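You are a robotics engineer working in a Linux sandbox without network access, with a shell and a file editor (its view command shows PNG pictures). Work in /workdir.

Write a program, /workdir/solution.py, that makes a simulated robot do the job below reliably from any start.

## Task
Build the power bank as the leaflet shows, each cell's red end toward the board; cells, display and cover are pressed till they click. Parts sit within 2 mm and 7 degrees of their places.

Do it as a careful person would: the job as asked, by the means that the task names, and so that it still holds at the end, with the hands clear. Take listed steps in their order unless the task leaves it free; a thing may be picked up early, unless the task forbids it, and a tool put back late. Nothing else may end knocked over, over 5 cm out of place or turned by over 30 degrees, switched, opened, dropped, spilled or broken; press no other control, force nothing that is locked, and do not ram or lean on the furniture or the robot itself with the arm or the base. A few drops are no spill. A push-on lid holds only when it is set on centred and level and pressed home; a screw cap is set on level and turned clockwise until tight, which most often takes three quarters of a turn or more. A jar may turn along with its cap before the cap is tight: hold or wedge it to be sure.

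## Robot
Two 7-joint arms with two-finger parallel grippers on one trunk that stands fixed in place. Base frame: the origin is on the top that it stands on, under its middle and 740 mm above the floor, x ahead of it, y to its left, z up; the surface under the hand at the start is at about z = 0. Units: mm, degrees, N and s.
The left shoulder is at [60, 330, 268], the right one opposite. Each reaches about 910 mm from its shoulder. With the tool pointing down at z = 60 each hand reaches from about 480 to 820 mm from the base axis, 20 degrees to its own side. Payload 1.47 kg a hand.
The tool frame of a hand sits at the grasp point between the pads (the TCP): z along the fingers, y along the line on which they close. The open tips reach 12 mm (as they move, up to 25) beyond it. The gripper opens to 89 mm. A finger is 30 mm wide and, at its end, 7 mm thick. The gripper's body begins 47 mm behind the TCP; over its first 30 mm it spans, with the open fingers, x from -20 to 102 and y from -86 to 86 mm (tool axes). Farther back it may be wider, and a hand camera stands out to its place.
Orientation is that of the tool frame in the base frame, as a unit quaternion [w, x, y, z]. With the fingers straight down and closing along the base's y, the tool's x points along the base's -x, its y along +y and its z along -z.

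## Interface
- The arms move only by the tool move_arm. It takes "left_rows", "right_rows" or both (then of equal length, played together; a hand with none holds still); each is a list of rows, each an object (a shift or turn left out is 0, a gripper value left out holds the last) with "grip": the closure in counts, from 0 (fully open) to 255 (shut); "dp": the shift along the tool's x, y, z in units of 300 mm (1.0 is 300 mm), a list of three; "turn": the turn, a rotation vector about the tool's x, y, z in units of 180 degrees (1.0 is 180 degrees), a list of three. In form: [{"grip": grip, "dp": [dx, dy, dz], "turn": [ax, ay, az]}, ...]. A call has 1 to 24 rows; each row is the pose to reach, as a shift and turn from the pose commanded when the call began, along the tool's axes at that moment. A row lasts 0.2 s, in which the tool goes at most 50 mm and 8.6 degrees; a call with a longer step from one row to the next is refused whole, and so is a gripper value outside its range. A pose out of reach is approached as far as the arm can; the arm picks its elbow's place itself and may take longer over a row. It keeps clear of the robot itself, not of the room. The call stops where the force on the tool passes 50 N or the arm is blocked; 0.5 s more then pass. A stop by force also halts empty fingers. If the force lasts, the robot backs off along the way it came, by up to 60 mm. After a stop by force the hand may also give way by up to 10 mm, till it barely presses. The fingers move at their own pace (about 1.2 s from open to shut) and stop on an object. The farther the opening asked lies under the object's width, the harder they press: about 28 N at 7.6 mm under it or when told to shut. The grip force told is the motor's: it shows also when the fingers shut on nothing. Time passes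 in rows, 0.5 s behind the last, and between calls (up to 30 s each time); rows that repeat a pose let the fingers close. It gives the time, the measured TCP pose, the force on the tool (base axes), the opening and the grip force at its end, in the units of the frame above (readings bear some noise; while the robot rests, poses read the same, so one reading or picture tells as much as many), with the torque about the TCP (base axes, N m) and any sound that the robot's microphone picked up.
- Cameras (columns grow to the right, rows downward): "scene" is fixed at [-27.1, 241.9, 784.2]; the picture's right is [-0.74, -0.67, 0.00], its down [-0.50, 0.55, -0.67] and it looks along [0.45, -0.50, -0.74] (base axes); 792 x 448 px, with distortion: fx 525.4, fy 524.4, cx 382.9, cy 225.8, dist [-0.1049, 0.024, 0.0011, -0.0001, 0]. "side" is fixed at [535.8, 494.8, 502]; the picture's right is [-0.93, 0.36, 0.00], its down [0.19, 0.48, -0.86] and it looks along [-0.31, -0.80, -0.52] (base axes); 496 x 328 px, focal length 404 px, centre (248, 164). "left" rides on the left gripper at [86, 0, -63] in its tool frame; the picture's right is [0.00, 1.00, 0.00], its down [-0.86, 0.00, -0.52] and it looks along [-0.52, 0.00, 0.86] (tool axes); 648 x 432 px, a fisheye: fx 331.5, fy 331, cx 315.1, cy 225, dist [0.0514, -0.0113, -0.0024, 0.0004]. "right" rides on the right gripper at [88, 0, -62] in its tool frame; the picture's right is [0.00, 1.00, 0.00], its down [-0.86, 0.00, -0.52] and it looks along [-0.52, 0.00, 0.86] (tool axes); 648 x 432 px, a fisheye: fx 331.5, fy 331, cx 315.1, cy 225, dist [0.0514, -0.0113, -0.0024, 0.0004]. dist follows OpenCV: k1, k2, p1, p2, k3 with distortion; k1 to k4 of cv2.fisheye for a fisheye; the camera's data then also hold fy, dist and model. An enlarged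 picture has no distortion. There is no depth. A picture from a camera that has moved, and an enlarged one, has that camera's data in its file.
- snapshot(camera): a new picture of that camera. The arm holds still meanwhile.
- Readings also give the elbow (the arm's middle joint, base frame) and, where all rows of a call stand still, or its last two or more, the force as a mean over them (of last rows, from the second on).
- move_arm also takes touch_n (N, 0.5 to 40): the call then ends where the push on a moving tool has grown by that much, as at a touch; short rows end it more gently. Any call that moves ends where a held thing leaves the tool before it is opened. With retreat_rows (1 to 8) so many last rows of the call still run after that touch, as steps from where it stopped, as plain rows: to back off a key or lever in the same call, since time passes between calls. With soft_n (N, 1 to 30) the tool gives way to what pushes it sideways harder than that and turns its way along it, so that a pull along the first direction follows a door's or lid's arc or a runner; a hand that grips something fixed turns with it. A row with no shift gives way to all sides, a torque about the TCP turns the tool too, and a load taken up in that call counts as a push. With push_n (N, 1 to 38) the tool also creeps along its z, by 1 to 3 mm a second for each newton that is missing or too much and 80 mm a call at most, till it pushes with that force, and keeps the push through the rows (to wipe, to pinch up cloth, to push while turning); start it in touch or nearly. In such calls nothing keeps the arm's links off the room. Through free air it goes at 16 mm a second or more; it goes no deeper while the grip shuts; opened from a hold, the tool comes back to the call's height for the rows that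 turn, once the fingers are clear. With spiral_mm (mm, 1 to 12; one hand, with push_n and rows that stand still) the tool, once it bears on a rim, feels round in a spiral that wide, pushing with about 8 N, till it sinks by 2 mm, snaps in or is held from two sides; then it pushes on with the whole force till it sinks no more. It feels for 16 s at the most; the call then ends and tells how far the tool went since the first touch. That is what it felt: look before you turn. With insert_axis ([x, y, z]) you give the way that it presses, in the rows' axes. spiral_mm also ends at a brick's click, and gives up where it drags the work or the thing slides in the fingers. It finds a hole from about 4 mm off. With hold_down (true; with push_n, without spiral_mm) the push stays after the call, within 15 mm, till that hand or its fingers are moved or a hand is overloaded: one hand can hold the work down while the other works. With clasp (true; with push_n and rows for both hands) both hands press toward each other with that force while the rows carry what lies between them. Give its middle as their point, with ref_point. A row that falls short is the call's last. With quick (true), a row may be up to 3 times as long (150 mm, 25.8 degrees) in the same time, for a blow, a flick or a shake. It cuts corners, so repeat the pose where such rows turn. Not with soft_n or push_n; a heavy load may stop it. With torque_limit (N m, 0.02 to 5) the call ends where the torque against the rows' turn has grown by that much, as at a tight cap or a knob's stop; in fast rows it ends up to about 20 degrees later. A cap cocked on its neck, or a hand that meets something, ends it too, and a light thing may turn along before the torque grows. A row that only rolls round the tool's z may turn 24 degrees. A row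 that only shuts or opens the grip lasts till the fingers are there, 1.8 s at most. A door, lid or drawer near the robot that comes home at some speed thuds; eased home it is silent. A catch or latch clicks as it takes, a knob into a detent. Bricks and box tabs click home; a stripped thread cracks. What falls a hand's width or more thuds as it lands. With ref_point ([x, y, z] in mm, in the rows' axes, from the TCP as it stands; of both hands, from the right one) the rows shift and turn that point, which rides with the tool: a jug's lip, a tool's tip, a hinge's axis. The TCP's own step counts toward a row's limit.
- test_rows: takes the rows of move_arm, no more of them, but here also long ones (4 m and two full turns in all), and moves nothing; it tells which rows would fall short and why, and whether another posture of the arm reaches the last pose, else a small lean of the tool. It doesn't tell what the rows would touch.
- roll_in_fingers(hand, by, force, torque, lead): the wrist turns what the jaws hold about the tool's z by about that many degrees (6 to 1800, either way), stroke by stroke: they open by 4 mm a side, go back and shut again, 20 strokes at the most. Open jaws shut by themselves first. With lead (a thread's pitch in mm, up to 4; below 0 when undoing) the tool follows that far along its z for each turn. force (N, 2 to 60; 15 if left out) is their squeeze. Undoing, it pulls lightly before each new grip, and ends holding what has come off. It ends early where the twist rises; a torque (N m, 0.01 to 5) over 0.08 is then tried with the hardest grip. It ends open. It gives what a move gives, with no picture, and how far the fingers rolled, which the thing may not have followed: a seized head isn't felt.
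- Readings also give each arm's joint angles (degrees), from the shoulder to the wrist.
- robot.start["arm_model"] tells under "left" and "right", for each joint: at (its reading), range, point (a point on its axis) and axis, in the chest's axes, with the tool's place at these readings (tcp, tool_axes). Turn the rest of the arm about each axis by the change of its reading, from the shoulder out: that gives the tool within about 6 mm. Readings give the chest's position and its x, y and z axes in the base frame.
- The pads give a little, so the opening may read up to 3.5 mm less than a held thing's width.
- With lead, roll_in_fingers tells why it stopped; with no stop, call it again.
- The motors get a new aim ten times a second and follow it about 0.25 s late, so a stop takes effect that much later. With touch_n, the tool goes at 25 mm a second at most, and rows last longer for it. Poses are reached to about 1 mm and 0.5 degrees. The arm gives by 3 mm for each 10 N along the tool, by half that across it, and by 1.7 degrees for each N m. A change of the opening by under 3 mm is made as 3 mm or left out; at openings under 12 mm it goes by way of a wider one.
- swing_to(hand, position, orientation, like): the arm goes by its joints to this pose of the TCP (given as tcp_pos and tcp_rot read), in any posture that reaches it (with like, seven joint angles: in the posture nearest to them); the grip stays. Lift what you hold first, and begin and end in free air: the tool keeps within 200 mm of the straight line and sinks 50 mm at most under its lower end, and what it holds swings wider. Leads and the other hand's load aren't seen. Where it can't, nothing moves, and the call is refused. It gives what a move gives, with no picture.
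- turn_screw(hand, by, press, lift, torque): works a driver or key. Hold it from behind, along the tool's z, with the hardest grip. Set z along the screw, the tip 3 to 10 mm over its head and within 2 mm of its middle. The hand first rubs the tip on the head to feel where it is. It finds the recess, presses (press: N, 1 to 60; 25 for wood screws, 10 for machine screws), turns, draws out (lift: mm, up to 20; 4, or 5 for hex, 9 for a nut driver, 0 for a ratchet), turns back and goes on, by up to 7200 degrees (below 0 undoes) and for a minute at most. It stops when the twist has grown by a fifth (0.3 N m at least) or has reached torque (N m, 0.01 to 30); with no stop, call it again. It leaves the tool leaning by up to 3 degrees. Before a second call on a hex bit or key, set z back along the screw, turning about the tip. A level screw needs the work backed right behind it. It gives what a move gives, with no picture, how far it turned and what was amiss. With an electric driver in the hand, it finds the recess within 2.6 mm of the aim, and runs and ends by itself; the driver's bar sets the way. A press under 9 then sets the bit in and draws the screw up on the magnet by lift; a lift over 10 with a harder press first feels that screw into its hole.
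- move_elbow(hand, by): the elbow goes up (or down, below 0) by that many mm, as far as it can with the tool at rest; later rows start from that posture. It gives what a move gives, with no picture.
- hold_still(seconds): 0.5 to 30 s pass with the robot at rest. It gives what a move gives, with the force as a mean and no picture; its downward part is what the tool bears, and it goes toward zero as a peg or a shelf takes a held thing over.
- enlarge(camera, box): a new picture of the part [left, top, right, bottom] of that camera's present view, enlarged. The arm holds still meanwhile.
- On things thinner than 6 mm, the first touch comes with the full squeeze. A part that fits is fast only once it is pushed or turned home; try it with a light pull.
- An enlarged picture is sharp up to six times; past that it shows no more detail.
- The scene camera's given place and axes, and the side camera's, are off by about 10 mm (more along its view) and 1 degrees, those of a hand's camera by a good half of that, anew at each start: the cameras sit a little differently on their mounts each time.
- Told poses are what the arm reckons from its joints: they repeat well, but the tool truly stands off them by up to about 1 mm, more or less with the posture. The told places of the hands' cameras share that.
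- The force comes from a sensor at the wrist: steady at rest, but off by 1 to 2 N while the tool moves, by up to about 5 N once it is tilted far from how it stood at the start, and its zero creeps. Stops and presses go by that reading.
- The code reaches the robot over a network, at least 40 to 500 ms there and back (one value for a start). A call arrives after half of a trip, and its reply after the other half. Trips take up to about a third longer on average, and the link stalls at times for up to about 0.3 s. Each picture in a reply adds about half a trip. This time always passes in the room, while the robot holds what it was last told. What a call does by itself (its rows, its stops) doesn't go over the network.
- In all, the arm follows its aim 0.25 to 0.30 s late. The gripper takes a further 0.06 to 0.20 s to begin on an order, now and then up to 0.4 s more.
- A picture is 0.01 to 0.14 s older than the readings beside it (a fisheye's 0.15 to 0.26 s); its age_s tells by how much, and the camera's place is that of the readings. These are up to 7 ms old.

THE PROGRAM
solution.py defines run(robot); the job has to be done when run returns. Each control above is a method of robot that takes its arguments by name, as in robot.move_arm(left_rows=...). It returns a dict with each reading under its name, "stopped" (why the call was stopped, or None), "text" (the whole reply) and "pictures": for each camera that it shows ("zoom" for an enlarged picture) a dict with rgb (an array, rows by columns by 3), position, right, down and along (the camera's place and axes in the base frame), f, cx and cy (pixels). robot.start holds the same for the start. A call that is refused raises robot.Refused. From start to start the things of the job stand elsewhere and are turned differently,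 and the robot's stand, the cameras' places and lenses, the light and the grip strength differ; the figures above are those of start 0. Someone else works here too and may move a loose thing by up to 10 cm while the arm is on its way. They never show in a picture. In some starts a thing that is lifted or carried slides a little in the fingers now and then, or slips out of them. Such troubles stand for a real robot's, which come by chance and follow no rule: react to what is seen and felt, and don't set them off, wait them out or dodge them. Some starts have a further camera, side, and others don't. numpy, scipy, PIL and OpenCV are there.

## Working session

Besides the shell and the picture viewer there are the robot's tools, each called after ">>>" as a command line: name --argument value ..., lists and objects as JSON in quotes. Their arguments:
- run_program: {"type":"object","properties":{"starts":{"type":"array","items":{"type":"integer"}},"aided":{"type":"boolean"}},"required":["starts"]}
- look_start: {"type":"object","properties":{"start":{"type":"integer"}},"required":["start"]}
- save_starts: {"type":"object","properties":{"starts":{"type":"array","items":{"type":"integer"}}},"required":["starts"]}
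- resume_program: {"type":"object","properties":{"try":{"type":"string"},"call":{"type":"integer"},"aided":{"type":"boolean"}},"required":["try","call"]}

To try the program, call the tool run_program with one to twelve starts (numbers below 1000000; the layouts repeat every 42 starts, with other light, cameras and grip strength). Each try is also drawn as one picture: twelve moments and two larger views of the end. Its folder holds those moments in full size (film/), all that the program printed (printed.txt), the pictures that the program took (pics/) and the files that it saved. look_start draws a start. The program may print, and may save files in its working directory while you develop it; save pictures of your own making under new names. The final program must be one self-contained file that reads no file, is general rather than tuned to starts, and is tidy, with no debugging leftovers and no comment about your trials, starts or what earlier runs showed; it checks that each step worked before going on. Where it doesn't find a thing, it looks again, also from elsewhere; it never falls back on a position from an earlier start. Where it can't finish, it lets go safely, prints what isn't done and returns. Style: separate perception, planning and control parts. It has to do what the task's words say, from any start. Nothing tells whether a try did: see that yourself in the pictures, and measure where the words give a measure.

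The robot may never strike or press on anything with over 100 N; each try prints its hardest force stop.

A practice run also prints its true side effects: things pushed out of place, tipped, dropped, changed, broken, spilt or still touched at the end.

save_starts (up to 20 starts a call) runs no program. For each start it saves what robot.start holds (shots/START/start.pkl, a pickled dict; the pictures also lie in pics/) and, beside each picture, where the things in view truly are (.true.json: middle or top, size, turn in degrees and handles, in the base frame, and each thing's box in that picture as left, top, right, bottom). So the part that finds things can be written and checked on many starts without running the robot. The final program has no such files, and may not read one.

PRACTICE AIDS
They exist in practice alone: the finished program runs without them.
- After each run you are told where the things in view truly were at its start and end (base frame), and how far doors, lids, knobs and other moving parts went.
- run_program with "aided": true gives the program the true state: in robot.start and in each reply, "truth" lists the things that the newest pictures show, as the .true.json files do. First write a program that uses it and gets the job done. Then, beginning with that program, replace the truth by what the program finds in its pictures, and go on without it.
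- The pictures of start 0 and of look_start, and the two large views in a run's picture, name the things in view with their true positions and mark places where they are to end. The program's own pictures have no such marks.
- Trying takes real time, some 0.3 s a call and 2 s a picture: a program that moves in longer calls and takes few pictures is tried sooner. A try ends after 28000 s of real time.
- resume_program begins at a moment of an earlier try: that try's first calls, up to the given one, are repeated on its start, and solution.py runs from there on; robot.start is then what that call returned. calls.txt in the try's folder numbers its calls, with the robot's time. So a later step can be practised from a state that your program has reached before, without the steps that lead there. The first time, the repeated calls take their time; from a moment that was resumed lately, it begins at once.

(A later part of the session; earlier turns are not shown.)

View /workdir/runs/049_start84/film.png

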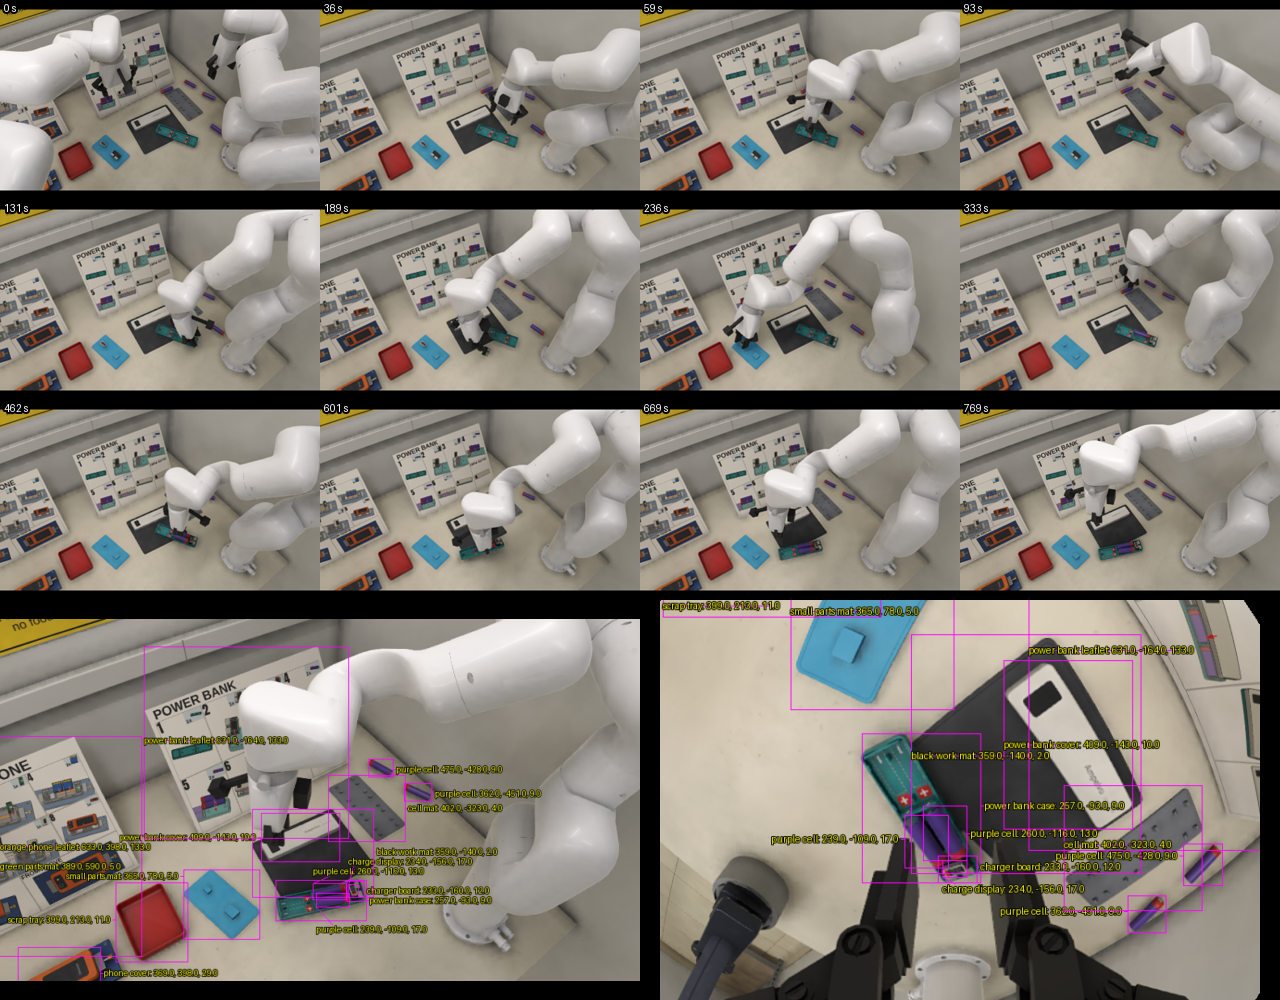

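```bash
cd /workdir && cat src/i_hand.py
```

```text
# ======================================================================== control

class Trouble(Exception):
    """Something didn't go as planned; the step begins again with a fresh look, at the thing if one is named."""

    def __init__(self, message, thing=None, weight=1):
        super().__init__(message)
        self.thing, self.weight = thing, weight


class NoWay(Trouble):
    def __init__(self):
        super().__init__('there is no clear way')


class Hand:
    """One hand with its camera: its last readings, its moves and its pictures."""

    def __init__(self, robot, side):
        self.robot, self.side = robot, side
        self.camera, self.clicks, self.settled = Camera(), 0, True
        self._read(robot.start)
        self.lens = View(robot.snapshot(camera=side)['pictures'][side], self.camera)
        self.mount = inverse(self.pose) @ self.lens.told

    def _read(self, reply):
        w, x, y, z = reply[self.side + '_tcp_rot']
        self.pose = pose(reply[self.side + '_tcp_pos'], Rotation.from_quat((x, y, z, w)).as_matrix())
        self.angles = np.array(reply[self.side + '_joint angles'], float)
        self.force = np.array(reply[self.side + '_wrist_force'], float)
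        self.width, self.stopped = reply[self.side + '_width'], reply['stopped']
        self.clicks += any(word in str(reply.get('heard')) for word in ('snap', 'click'))

    def _call(self, control, **arguments):
        self.settled = False
        try:
            self._read(control(**arguments))
        except self.robot.Refused as refusal:
            raise Trouble(f'the robot refused a move: {refusal}') from None

    def _rows(self, rows, **options):
        self._call(self.robot.move_arm, **{self.side + '_rows': rows}, **options)

    def run(self, path, **options):
        """Go along tool poses that begin at the present one; tells whether nothing stopped the hand."""
        for first in range(1, len(path), 24):
            goals = path[first:first + 24]
            steps = [difference(self.pose, goal) for goal in goals]
            self._rows([{'dp': (step[:3] / 300).tolist(), 'turn': (step[3:] / 180).tolist()} for step in steps],
                       **options)
            if self.stopped or distance(self.pose, goals[-1]) > 8 or angle_between(self.pose, goals[-1]) > 4:
                return False
        return True

    def set_width(self, width):
        self._rows([{'grip': int(np.clip(round(255 * (1 - width / OPEN)), 0, 255))}])

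    def swing(self, tool, angles):
        x, y, z, w = Rotation.from_matrix(tool[:3, :3]).as_quat().tolist()
        self._call(self.robot.swing_to, hand=self.side, position=tool[:3, 3].tolist(),
                   orientation=[w, x, y, z], like=angles.tolist())

    def settle(self):
        if not self.settled:
            self._call(self.robot.hold_still, seconds=0.5)
            self.settled = True

    def _view(self, picture):
        view, half, tip = View(picture, self.camera), self.width / 2, tip_reach(self.width)
        for sign in (-1, 1):
            for inner, outer, low, high in ((1.2, 13, -40, tip + 1), (1.2, 36, -60, tip - 30)):
                ys = sorted((sign * (half + inner), sign * (half + outer)))
                view.blockers.append((self.pose, (-16.5, ys[0], low), (16.5, ys[1], high)))
        view.blockers.append((self.pose, (-21, -60, -120), (21, 60, -44)))
        return view

    def snapshot(self):
        self.settle()
        return self._view(self.robot.snapshot(camera=self.side)['pictures'][self.side])

    def zoom(self, points, margin=6.0):
        """An enlarged picture round some points, which has 'margin' mm to spare; None if they're out of view."""
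        self.settle()
        eye = nudged(self.pose @ self.mount, self.camera.error)
        pixels = self.lens.project(points, eye)
        spare = margin * self.lens.focal[0] / np.linalg.norm(np.mean(points, axis=0) - eye[:3, 3])
        low, high = np.maximum(pixels.min(axis=0) - spare, 0), np.minimum(pixels.max(axis=0) + spare, self.lens.size)
        if np.any(high - low < 8):
            return None
        size = np.minimum(max(108, *(high - low)), self.lens.size)
        corner = np.clip((low + high - size) / 2, 0, self.lens.size - size)
        box = np.r_[corner, corner + size].tolist()
        return self._view(self.robot.enlarge(camera=self.side, box=box)['pictures']['zoom'])


def park(hand, arm):
    """Raise the hand that isn't needed and swing it out to its own side."""
    begin = course_of(hand.pose)
    away = begin[:2] - arm.shoulder[:2]
    bearing, goal = np.degrees(np.arctan2(away[1], away[0])), 25.0
    courses = [begin, np.r_[begin[:2] - 40 * unit(away), max(begin[2], 380), begin[3:]]]
    for share in (0.33, 0.67, 1):
        turn = share * (goal - bearing)
        radius = (1 - share) * (np.linalg.norm(away) - 40) + share * 330
        place = arm.shoulder + rot('z', bearing + turn) @ (radius, 0, 0)
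        courses.append(np.r_[place[:2], 400, begin[3] + turn, 0, 0])
    return hand.run(path_through(courses))


class Pilot:
    """Moves the working hand along planned ways and knows what it holds."""
    PIECE = 10     # rows after which the arm's posture is checked
    SLACK = 5.0    # how much of the planner's margins may be used up on the way

    def __init__(self, hand, planner):
        self.hand, self.planner = hand, planner
        self.held = None

    @property
    def load(self):
        return self.held or Load(self.hand.width)

    @property
    def carried(self):
        return Thing(self.held.shape, self.hand.pose @ self.held.place)

    @property
    def here(self):
        return Beginning(self.hand.angles, self.hand.pose)

    def make(self, move):
        """Make a move piece by piece, and plan anew if the arm takes a posture from which the rest isn't clear."""
        path = None
        for _ in range(40):
            if path is None or not self.is_clear(path, move.things):
                path = self.path_for(move)
            self.follow(path[:self.PIECE + 1])
            path = path[self.PIECE:]
            if len(path) < 2:
                return
        raise NoWay()

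    def is_clear(self, path, things=()):
        return self.planner.first_clear(self.hand.angles, [path], self.load, things, self.SLACK) is not None

    def path_for(self, move):
        """A clear path for a move; a cornered elbow is swung free first."""
        hand, planner = self.hand, self.planner
        for _ in range(2):
            for slack in (0, self.SLACK):
                found = planner.path_for(hand.angles, hand.pose, move, slack)
                if found:
                    return found[0]
            way_out = move.free and planner.way_out(self.here, move, self.SLACK)
            if not way_out:
                break
            hand.swing(way_out.tool, way_out.angles)
            self.check_hold()
        raise NoWay()

    def follow(self, path):
        arrived = self.hand.run(path)
        self.check_hold()
        if not arrived:
            raise Trouble(self.hand.stopped or 'the arm fell short')

    def slide(self, goal, stride):
        path = straight_path(self.hand.pose, goal, stride)
        if not self.is_clear(path):
            raise NoWay()
        self.follow(path)

    def begin(self, begin, things):
        """Take up a posture. The arm leaves out a small change of it, so that goes by way of another one."""
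        hand = self.hand
        if begin.swing:
            self.make(Move(raised(begin.tool, 50), self.load, things, free=True))
            if np.abs(hand.angles - begin.angles).max() < 20:
                hand.swing(hand.pose, max(self.planner.hub_postures[:3], key=lambda to: abs(to[2] - hand.angles[2])))
            hand.swing(begin.tool, begin.angles)
            self.check_hold()

    def go_to_any(self, goals, things):
        """Go through free air to the first of these tool poses that can be reached; tells whether one could."""
        moves = [Move(goal, self.load, things, free=True) for goal in goals]
        for _ in range(3):
            found = self.planner.first_possible(self.here, moves)
            if found is None:
                break
            begin, index = found
            try:
                self.begin(begin, things)
                self.make(moves.pop(index))
                return True
            except NoWay:
                continue
        return False

    def open_to(self, width, things):
        """Move the empty fingers; where they have no room for that, over the middle of the bench."""
        if abs(self.hand.width - width) > 1.5:
            if self.planner.hand_margins(self.hand.pose, Load(width), things)[0].min() < -1:
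                self.make(Move(self.planner.hub, self.load, things, free=True))
            self.hand.set_width(width)

    def feel_to(self, goal, force, stride=2.0):
        """Go straight toward a pose until something is touched; tells how many mm are left."""
        self.hand.run(straight_path(self.hand.pose, goal, stride), touch_n=force)
        self.check_hold()
        return distance(self.hand.pose, goal) if self.hand.stopped else 0.0

    def back_off(self, length=45.0):
        """Draw the hand back as far as the arm has room: along the fingers if it is empty, else straight up."""
        tool = self.hand.pose
        path = straight_path(tool, raised(tool, length) if self.held else nudged(tool, (0, 0, -length, 0, 0, 0)), 8.0)
        while len(path) > 1 and not self.is_clear(path):
            path = path[:-1]
        self.follow(path)

    def holds(self, width):
        return -3.5 < self.hand.width - width < 2.0

    def close_on(self, thing, grip):
        """From near the hover pose: go down round the thing and shut the fingers on it."""
        hand = self.hand
        if abs(hand.width - grip.opening) > 1.5:
            hand.set_width(grip.opening)
        self.follow(path_through(courses_through(hand.pose, *map(grip.back, APPROACH)), 12.0))
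        if self.feel_to(grip.tool, 4.0, 2.5) > 2.5:
            raise Trouble(f'the fingers met something on the way to the {thing.shape.name}', thing)
        reached = hand.pose
        hand.set_width(grip.hold.width - 9)
        if not self.holds(grip.hold.width):
            shut = hand.width
            hand.set_width(grip.opening)
            raise Trouble(f'the fingers shut at {shut:.0f} mm, not on the {thing.shape.name}', thing)
        short = difference(reached, grip.tool)[:3] * (1, 0, 1)
        self.held = Load(grip.hold.width, thing.shape, shifted(grip.place, short))

    def check_hold(self):
        if self.held and not self.holds(self.held.width):
            lost, self.held = self.carried, None
            raise Trouble(f'the {lost.shape.name} slipped out of the fingers', lost)

    def let_go(self):
        """Open the fingers a little and draw them back; gives the thing as it was left."""
        thing = self.carried
        self.hand.set_width(release_width(self.held.width))
        self.held = None
        self.back_off()
        return thing
```

```bash
cd /workdir && sed -n '117,176p;239,294p' runs/049_start84/log.txt | grep -v "hold_still" | cut -c1-150
```

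```text
> place board
  #76 move_arm 10 {}  [302.1  -0.4  66.7] w 35.6 F [ 0.   0.1 -0.4]   [ 15   6  35 142  17  33  -9] 
  #77 move_arm 10 {}  [271.2 -81.4  63.8] w 35.6 F [-0.1  0.3 -0.5]   [ 13  -5  32 151  18  41  54] 
  #78 move_arm 10 {}  [ 237.2 -163.3   66.8] w 35.6 F [-0.3  0.2 -0.5]   [  6 -18  36 161  20  51 116] 
  #79 move_arm 8 {}  [ 210.7 -228.4   62.8] w 35.6 F [-0.2  0.3 -0.3]    
  fit p25 refit_held board span 0 q 0.89 n 290 (213.5 -226.4 32.0 | 2.2 2.7 33.5) d [ 0.2 -0.1 -0.7  2.1  2.7 -0. ]
  fit p25 refit_held board span 2 q 0.89 n 290 (213.5 -226.4 32.0 | 2.2 2.7 33.5) d [ 0.2 -0.1 -0.7  2.   2.7 -0. ]
  fit p25 refit_held board span 2 q 0.89 n 290 (213.5 -226.4 32.0 | 2.2 2.7 33.5) d [ 0.2 -0.1 -0.7  2.1  2.7 -0. ]
  fit p26 refit case span 3 q 0.91 n 253 (273.3 -187.3 2.7 | -0.0 0.1 33.4) d [-0.2  0.4 -0.4 -0.   0.1 -0. ]
  fit p26 refit case span 3 q 0.91 n 254 (273.3 -187.3 2.7 | -0.0 0.1 33.4) d [-0.2  0.4 -0.4 -0.   0.2 -0. ]
  #83 move_arm 2 {}  [ 208.9 -229.3   49.8] w 35.6 F [-0.4  0.2 -0.7]    
  fit p27 refit_held board span 0 q 0.67 n 244 (215.3 -226.7 16.4 | -1.6 -10.9 33.9) d [  1.9  -0.2  -2.8  -1.7 -10.9   0.7]
  fit p27 refit_held board span 2 q 0.63 n 290 (213.5 -227.9 18.0 | -1.8 -2.1 33.6) d [-0.2 -0.2 -1.3 -2.  -2.1  0.6]
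  fit p27 refit_held board span 2 q 0.63 n 290 (213.5 -227.9 18.0 | -1.8 -2.1 33.6) d [-0.2 -0.2 -1.3 -2.  -2.1  0.6]
  fit p27 refit_held board span 5 q 0.63 n 290 (213.5 -227.9 18.0 | -1.8 -2.1 33.6) d [-0.2 -0.2 -1.3 -2.  -2.1  0.6]
  fit p27 refit_held board span 5 q 0.55 n 290 (212.4 -228.6 16.6 | -1.4 10.4 32.9) d [-0.3 -0.2 -2.9 -1.5 -1.6 -0.2]
  fit p27 refit_held board span 5 q 0.63 n 290 (213.6 -227.9 17.9 | -1.9 -2.1 33.6) d [-1.2 -0.2 -1.2 -1.9  9.9  0.8]
  fit p27 refit_held board span 5 q 0.55 n 290 (212.4 -228.6 16.6 | -1.5 10.7 32.9) d [  1.2  -0.3  -2.8  -1.6 -14.2  -0.3]
  fit p27 refit_held board span 5 q 0.59 n 244 (217.1 -225.6 15.7 | -1.6 -22.6 34.3) d [ 0.6 -0.3 -4.5 -1.2  2.4  1.3]
  fit p27 refit_held board span 10 q 0.49 n 244 (209.8 -229.4 20.2 | 3.0 -13.3 35.5) d [ -4.2   0.6   1.    3.1 -13.2   2.8]
  fit p28 refit case span 3 q 0.87 n 274 (273.3 -187.4 2.7 | 0.0 0.1 33.4) d [-0.  -0.1 -0.   0.   0.1  0. ]
  fit p28 refit case span 3 q 0.88 n 273 (273.3 -187.4 2.7 | 0.0 0.2 33.4) d [-0.  -0.1 -0.   0.   0.1  0. ]
  #87 move_arm 2 {}  [ 213.4 -225.9   47.8] w 35.6 F [-0.3  0.4 -0.2]    
  #88 move_arm 3 {'touch_n': 4.0}  [ 213.3 -225.6   42.9] w 35.6 F [-0.4  0.1 -0.3]    
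  #89 move_arm 1 {} grip 139 [ 214.3 -226.1   44. ] w 40.8 F [-0.3  0.3 -0.2]    
  #90 move_arm 6 {}  [ 231.4 -214.    83.6] w 40.8 F [-0.1  0.2 -0.3]    
  fit p29 refit case span 3 q 0.81 n 547 (272.9 -187.3 3.4 | -0.2 -0.7 33.4) d [-0.3  0.3  0.7 -0.2 -0.8 -0. ]
  fit p29 refit case span 3 q 0.97 n 567 (273.1 -187.2 3.3 | -1.5 -1.9 33.3) d [-0.1  0.2  0.6 -1.5 -2.  -0.1]
  fit p30 refit board span 3 q 0.73 n 244 (213.6 -226.5 10.4 | -1.5 -1.9 33.3) d [ 0.5 -0.4  2.5 -0.   0.   0. ]
  fit p30 refit board span 3 q 0.75 n 244 (213.6 -226.6 10.6 | -1.9 -1.4 33.3) d [ 0.4 -0.4  2.6 -0.4  0.5 -0. ]
  fit p30 refit board span 12 q 0.73 n 244 (213.6 -226.5 10.4 | -1.5 -1.9 33.3) d [ 0.5 -0.4  2.5 -0.   0.   0. ]
  fit p30 refit board span 12 q 0.75 n 244 (213.6 -226.6 10.6 | -1.9 -1.4 33.3) d [ 0.4 -0.4  2.6 -0.4  0.5 -0. ]
  fit p30 refit board span 8 q 0.39 n 244 (200.4 -235.2 9.8 | 1.5 1.9 -146.6) d [-0.4  0.4  2.3  0.  -0.   0. ]
  fit p30 refit board span 8 q 0.40 n 244 (201.0 -234.8 9.2 | 1.3 7.0 -146.5) d [-1.1  0.3  1.8 -0.2  5.1  0. ]
  fit p30 fit_lying board span 4 q 0.79 n 203 (213.6 -225.2 15.9 | 9.4 -11.7 32.2) d [ 0.6  2.3  9.2 -3.6 -9.9  0.8]
  fit p30 fit_lying board span 4 q 0.58 n 211 (211.4 -229.4 17.2 | -13.5 -0.3 33.1) d [ -5.8  -1.5  10.  -11.9 -16.3  -1.9]
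  fit p30 fit_lying board span 4 q 0.56 n 211 (214.1 -226.9 11.3 | -17.7 -4.0 33.0) d [-0.  -0.8  3.9 -1.9 -1.9 -0.9]
  fit p30 fit_lying board span 4 q 0.78 n 244 (213.7 -226.5 10.7 | -1.6 -2.7 33.3) d [-0.1 -0.1  4.3 -0.2 17.2 -0.1]
  fit p30 fit_lying board span 4 q 0.88 n 236 (214.0 -225.3 16.0 | 3.9 -14.2 32.9) d [  0.7   0.7   4.4 -19.6  -2.3   1.3]
  fit p30 fit_lying board span 4 q 0.80 n 244 (212.5 -227.7 15.1 | -5.8 7.4 32.2) d [ -3.3   0.1   8.7 -14.7   1.2  -2.9]
  fit p30 fit_lying board span 4 q 0.77 n 244 (213.6 -226.6 10.8 | -1.9 -1.7 33.3) d [-1.  -0.7  5.   3.1  9.9  1.6]
  fit p30 fit_lying board span 4 q 0.88 n 236 (214.1 -225.4 15.7 | 2.7 -14.8 33.1) d [ 1.2  0.4  4.8 -6.1 15.   2.2]
rests_on board [  1.8   0.3   6.6   5.3 -12.3  -0.1] False
!! board: the board lies askew
> review
  #94 move_arm 1 {} grip 0 [ 231.2 -214.1   83.3] w 88.8 F [-0.1  0.1 -0.4]    
  #95 move_arm 10 {}  [ 274.3 -186.4   93.9] w 88.8 F [-0.2  0.2 -0.1]   [ -9  -6  43 145   4  67 108] 
  #96 move_arm 10 {}  [ 316.9 -158.3  105.5] w 88.8 F [-0.2  0.2 -0.2]   [ -8   4  42 134  -2  71  44] 
  #97 move_arm 10 {}  [ 313.7 -163.5  107.6] w 88.8 F [-0.2  0.1  0. ]   [-10  -9  36 145  18  61 -28] 
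  #98 move_arm 10 {}  [ 272.3 -197.5  107.9] w 88.8 F [-0.1  0.1 -0.2]   [  -2  -20   26  155   20   63 -102] 
  #99 move_arm 9 {}  [ 236.  -228.6  108.6] w 88.8 F [-0.1  0.4  0. ]   [   8  -29   14  163   16   65 -164] 
  fit p31 refit case span 3 q 0.97 n 584 (273.4 -187.4 3.3 | -1.5 -1.9 33.3) d [ 0.2 -0.3  0.  -0.  -0.   0. ]
  fit p32 refit board span 3 q 0.67 n 211 (211.3 -226.0 18.4 | 0.0 0.0 33.4) d [-2.8  0.9  3.8  0.   0.   0.5]
  fit p32 refit board span 3 q 0.90 n 203 (215.1 -225.3 12.6 | -0.7 -19.3 33.8) d [ 0.2 -0.7 -2.1 -4.4 -5.1  1. ]
< review 0.7s 
rests_on board [  2.5  -0.1   3.2   0.9 -17.4   0.1] False
> place board
  #131 move_arm 6 {}  [ 210.9 -227.1   61.4] w 35.6 F [ 0.   0.2 -0.3]    
  fit p38 refit_held board span 0 q 0.62 n 236 (213.3 -226.6 30.1 | 0.1 -2.0 33.0) d [-0.1 -0.4 -0.9  1.3  0.2 -0.1]
  fit p38 refit_held board span 2 q 0.62 n 236 (213.3 -226.6 30.1 | 0.1 -2.0 33.0) d [-0.1 -0.4 -0.9  1.3  0.2 -0.1]
  fit p38 refit_held board span 2 q 0.62 n 236 (213.3 -226.6 30.1 | 0.1 -2.0 33.0) d [-0.1 -0.4 -0.9  1.3  0.2 -0.1]
  fit p38 refit_held board span 5 q 0.62 n 236 (213.3 -226.6 30.0 | 0.1 -2.1 33.1) d [-0.1 -0.4 -0.9  1.3  0.2 -0.1]
  fit p38 refit_held board span 5 q 0.62 n 236 (213.3 -226.6 30.1 | 0.1 -2.0 33.0) d [  0.8  -0.4  -0.8   1.3 -11.7  -0. ]
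  fit p38 refit_held board span 5 q 0.62 n 236 (213.3 -226.6 30.1 | 0.1 -2.0 33.0) d [-1.  -0.4 -0.7  1.3 12.2 -0.3]
  fit p38 refit_held board span 5 q 0.44 n 236 (213.9 -226.2 30.5 | 0.2 2.5 33.0) d [  2.2  -0.4   0.2   1.4 -20.3   0.2]
  fit p38 refit_held board span 5 q 0.40 n 236 (216.4 -224.0 28.1 | 2.1 -23.6 28.2) d [ 0.7  0.1 -4.   1.1  3.5 -5.1]
  fit p38 refit_held board span 10 q 0.62 n 236 (213.3 -226.6 30.0 | 0.1 -1.9 33.0) d [-0.1 -0.4 -0.9  1.3  0.3 -0.1]
  fit p39 refit case span 3 q 0.86 n 542 (273.1 -187.7 3.4 | -1.5 -1.3 33.4) d [-0.3  0.  -0.2  0.   0.5  0.1]
  fit p39 refit case span 3 q 0.94 n 541 (273.1 -187.7 3.1 | -0.4 -0.0 33.3) d [-0.3  0.1 -0.5  1.1  1.8  0. ]
  #135 move_arm 1 {}  [ 211.2 -226.2   49.4] w 35.6 F [ 0.2  0.3 -0.5]    
  fit p40 refit_held board span 0 q 0.66 n 236 (213.4 -227.3 18.2 | -1.5 -0.2 34.0) d [-0.1 -0.3 -0.2 -0.8 -0.1  0.5]
  fit p40 refit_held board span 2 q 0.66 n 236 (213.4 -227.3 18.2 | -1.5 -0.2 34.0) d [-0.1 -0.3 -0.2 -0.8 -0.1  0.5]
  fit p40 refit_held board span 2 q 0.66 n 236 (213.4 -227.3 18.2 | -1.5 -0.2 34.0) d [-0.1 -0.3 -0.2 -0.8 -0.1  0.5]
  fit p40 refit_held board span 5 q 0.66 n 236 (213.4 -227.3 18.2 | -1.5 -0.2 34.0) d [-0.1 -0.3 -0.2 -0.8 -0.2  0.5]
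  fit p40 refit_held board span 5 q 0.66 n 236 (213.4 -227.3 18.2 | -1.5 -0.1 34.0) d [  0.6  -0.3  -0.1  -0.9 -12.1   0.4]
  fit p40 refit_held board span 5 q 0.67 n 236 (213.6 -227.2 17.8 | -2.4 -2.7 34.4) d [-0.8 -0.4 -0.5 -1.5  9.4  1. ]
  fit p40 refit_held board span 5 q 0.50 n 236 (215.2 -225.5 20.7 | 1.1 25.1 31.4) d [ 2.6  0.1  3.3  2.6  0.1 -1.6]
  fit p40 refit_held board span 5 q 0.40 n 236 (216.5 -224.6 16.2 | 1.3 -21.8 29.1) d [ 1.1  0.2 -3.4  0.2  3.2 -4.4]
  fit p40 refit_held board span 10 q 0.47 n 236 (214.1 -226.7 18.7 | -0.7 3.7 33.7) d [ 0.7 -0.2  0.2  0.1  3.7  0.2]
  fit p41 refit case span 3 q 0.93 n 523 (273.4 -187.9 3.0 | -0.4 -0.1 33.3) d [ 0.1 -0.3 -0.1  0.  -0.   0. ]
  fit p41 refit case span 3 q 0.93 n 523 (273.4 -187.9 3.1 | -0.1 -0.1 33.3) d [ 0.1 -0.3 -0.   0.3 -0.   0. ]
  #139 move_arm 2 {}  [ 211.4 -226.8   45.1] w 35.6 F [ 0.   0.2 -0.1]    
  #140 move_arm 3 {'touch_n': 4.0}  [ 212.5 -227.5   41.8] w 35.6 F [0.1 0.2 0. ]    
  #141 move_arm 1 {} grip 139 [ 212.4 -227.6   41.7] w 40.8 F [-0.1  0.4  0.2]    
  #142 move_arm 6 {}  [ 225.  -218.3   83.9] w 40.8 F [ 0.1  0.1 -0.1]    
  fit p42 refit case span 3 q 0.96 n 383 (273.1 -187.7 3.2 | -0.7 -1.4 33.4) d [-0.1  0.3  0.2 -0.4 -1.4  0.1]
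  fit p43 refit board span 3 q 0.70 n 178 (215.6 -225.8 9.9 | -0.7 -1.4 33.3) d [ 2.8 -0.2  1.4  0.  -0.  -0.1]
  fit p43 refit board span 3 q 0.69 n 178 (215.7 -225.7 9.9 | -0.6 -3.1 33.3) d [ 2.8 -0.2  1.4  0.1 -1.6 -0.2]
  fit p43 refit board span 12 q 0.70 n 178 (215.6 -225.8 9.9 | -0.7 -1.4 33.3) d [ 2.8 -0.2  1.4  0.  -0.  -0.1]
  fit p43 refit board span 12 q 0.69 n 178 (215.7 -225.7 9.9 | -0.6 -3.1 33.2) d [ 2.8 -0.2  1.4  0.1 -1.6 -0.2]
  fit p43 refit board span 8 q 0.15 n 290 (201.4 -235.2 9.1 | 0.7 1.4 -146.5) d [-1.4  0.2  1.  -0.   0.   0.1]
  fit p43 refit board span 8 q 0.18 n 290 (201.7 -235.0 9.1 | 1.7 1.5 -146.6) d [-1.8  0.2  1.1  1.   0.  -0.1]
  fit p43 fit_lying board span 4 q 0.69 n 178 (215.7 -225.7 9.9 | -0.6 -3.5 33.2) d [  3.8  -0.1   3.4 -14.2  -2.1   0.2]
  fit p43 fit_lying board span 4 q 0.69 n 178 (215.7 -225.8 9.9 | -0.6 -2.8 33.3) d [  4.2  -0.    5.6   0.1 -19.4  -0.1]
  fit p43 fit_lying board span 4 q 0.61 n 178 (216.2 -225.6 10.0 | -2.5 -3.3 33.2) d [ 3.8  0.   3.  12.6 -1.8 -0.4]
  fit p43 fit_lying board span 4 q 0.70 n 178 (215.7 -225.7 9.9 | -0.6 -4.2 33.2) d [ 3.9 -0.   2.4  0.1 15.2 -0.1]
rests_on board [ 1.7 -0.2  0.5  0.  -0.  -0.1] False
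!! board: the board lies askew
> review
  #146 move_arm 1 {} grip 0 [ 224.9 -218.3   83.7] w 88.8 F [ 0.   0.2 -0.2]    
  #147 move_arm 10 {}  [ 449.8 -219.1  105.7] w 88.8 F [ 0.   0.1 -0.1]   [ 11   7   3 129   4  56 -22] 
  #148 move_arm 10 {}  [ 263.5 -247.7  103.6] w 88.8 F [0.1 0.3 0.1]   [  4 -38   1 172  26  54 -46] 
  #149 move_arm 1 {}  [ 237.3 -252.6  104.7] w 88.8 F [-0.1  0.1 -0.1]    
  fit p44 refit case span 3 q 0.96 n 532 (273.3 -187.8 3.3 | -0.8 -1.7 33.6) d [ 0.1 -0.2  0.1 -0.1 -0.3  0.1]
  fit p45 refit board span 3 q 1.00 n 145 (214.9 -227.4 9.9 | -0.7 -1.5 33.2) d [-0.4 -1.   0.9 -0.   0.  -0.1]
< review 1.0s 
rests_on board [ 0.6 -0.4  0.6  0.1  0.3 -0.4] True
> press_home board(214.2 -227.4 8.7 | -0.7 -1.5 33.2)
```

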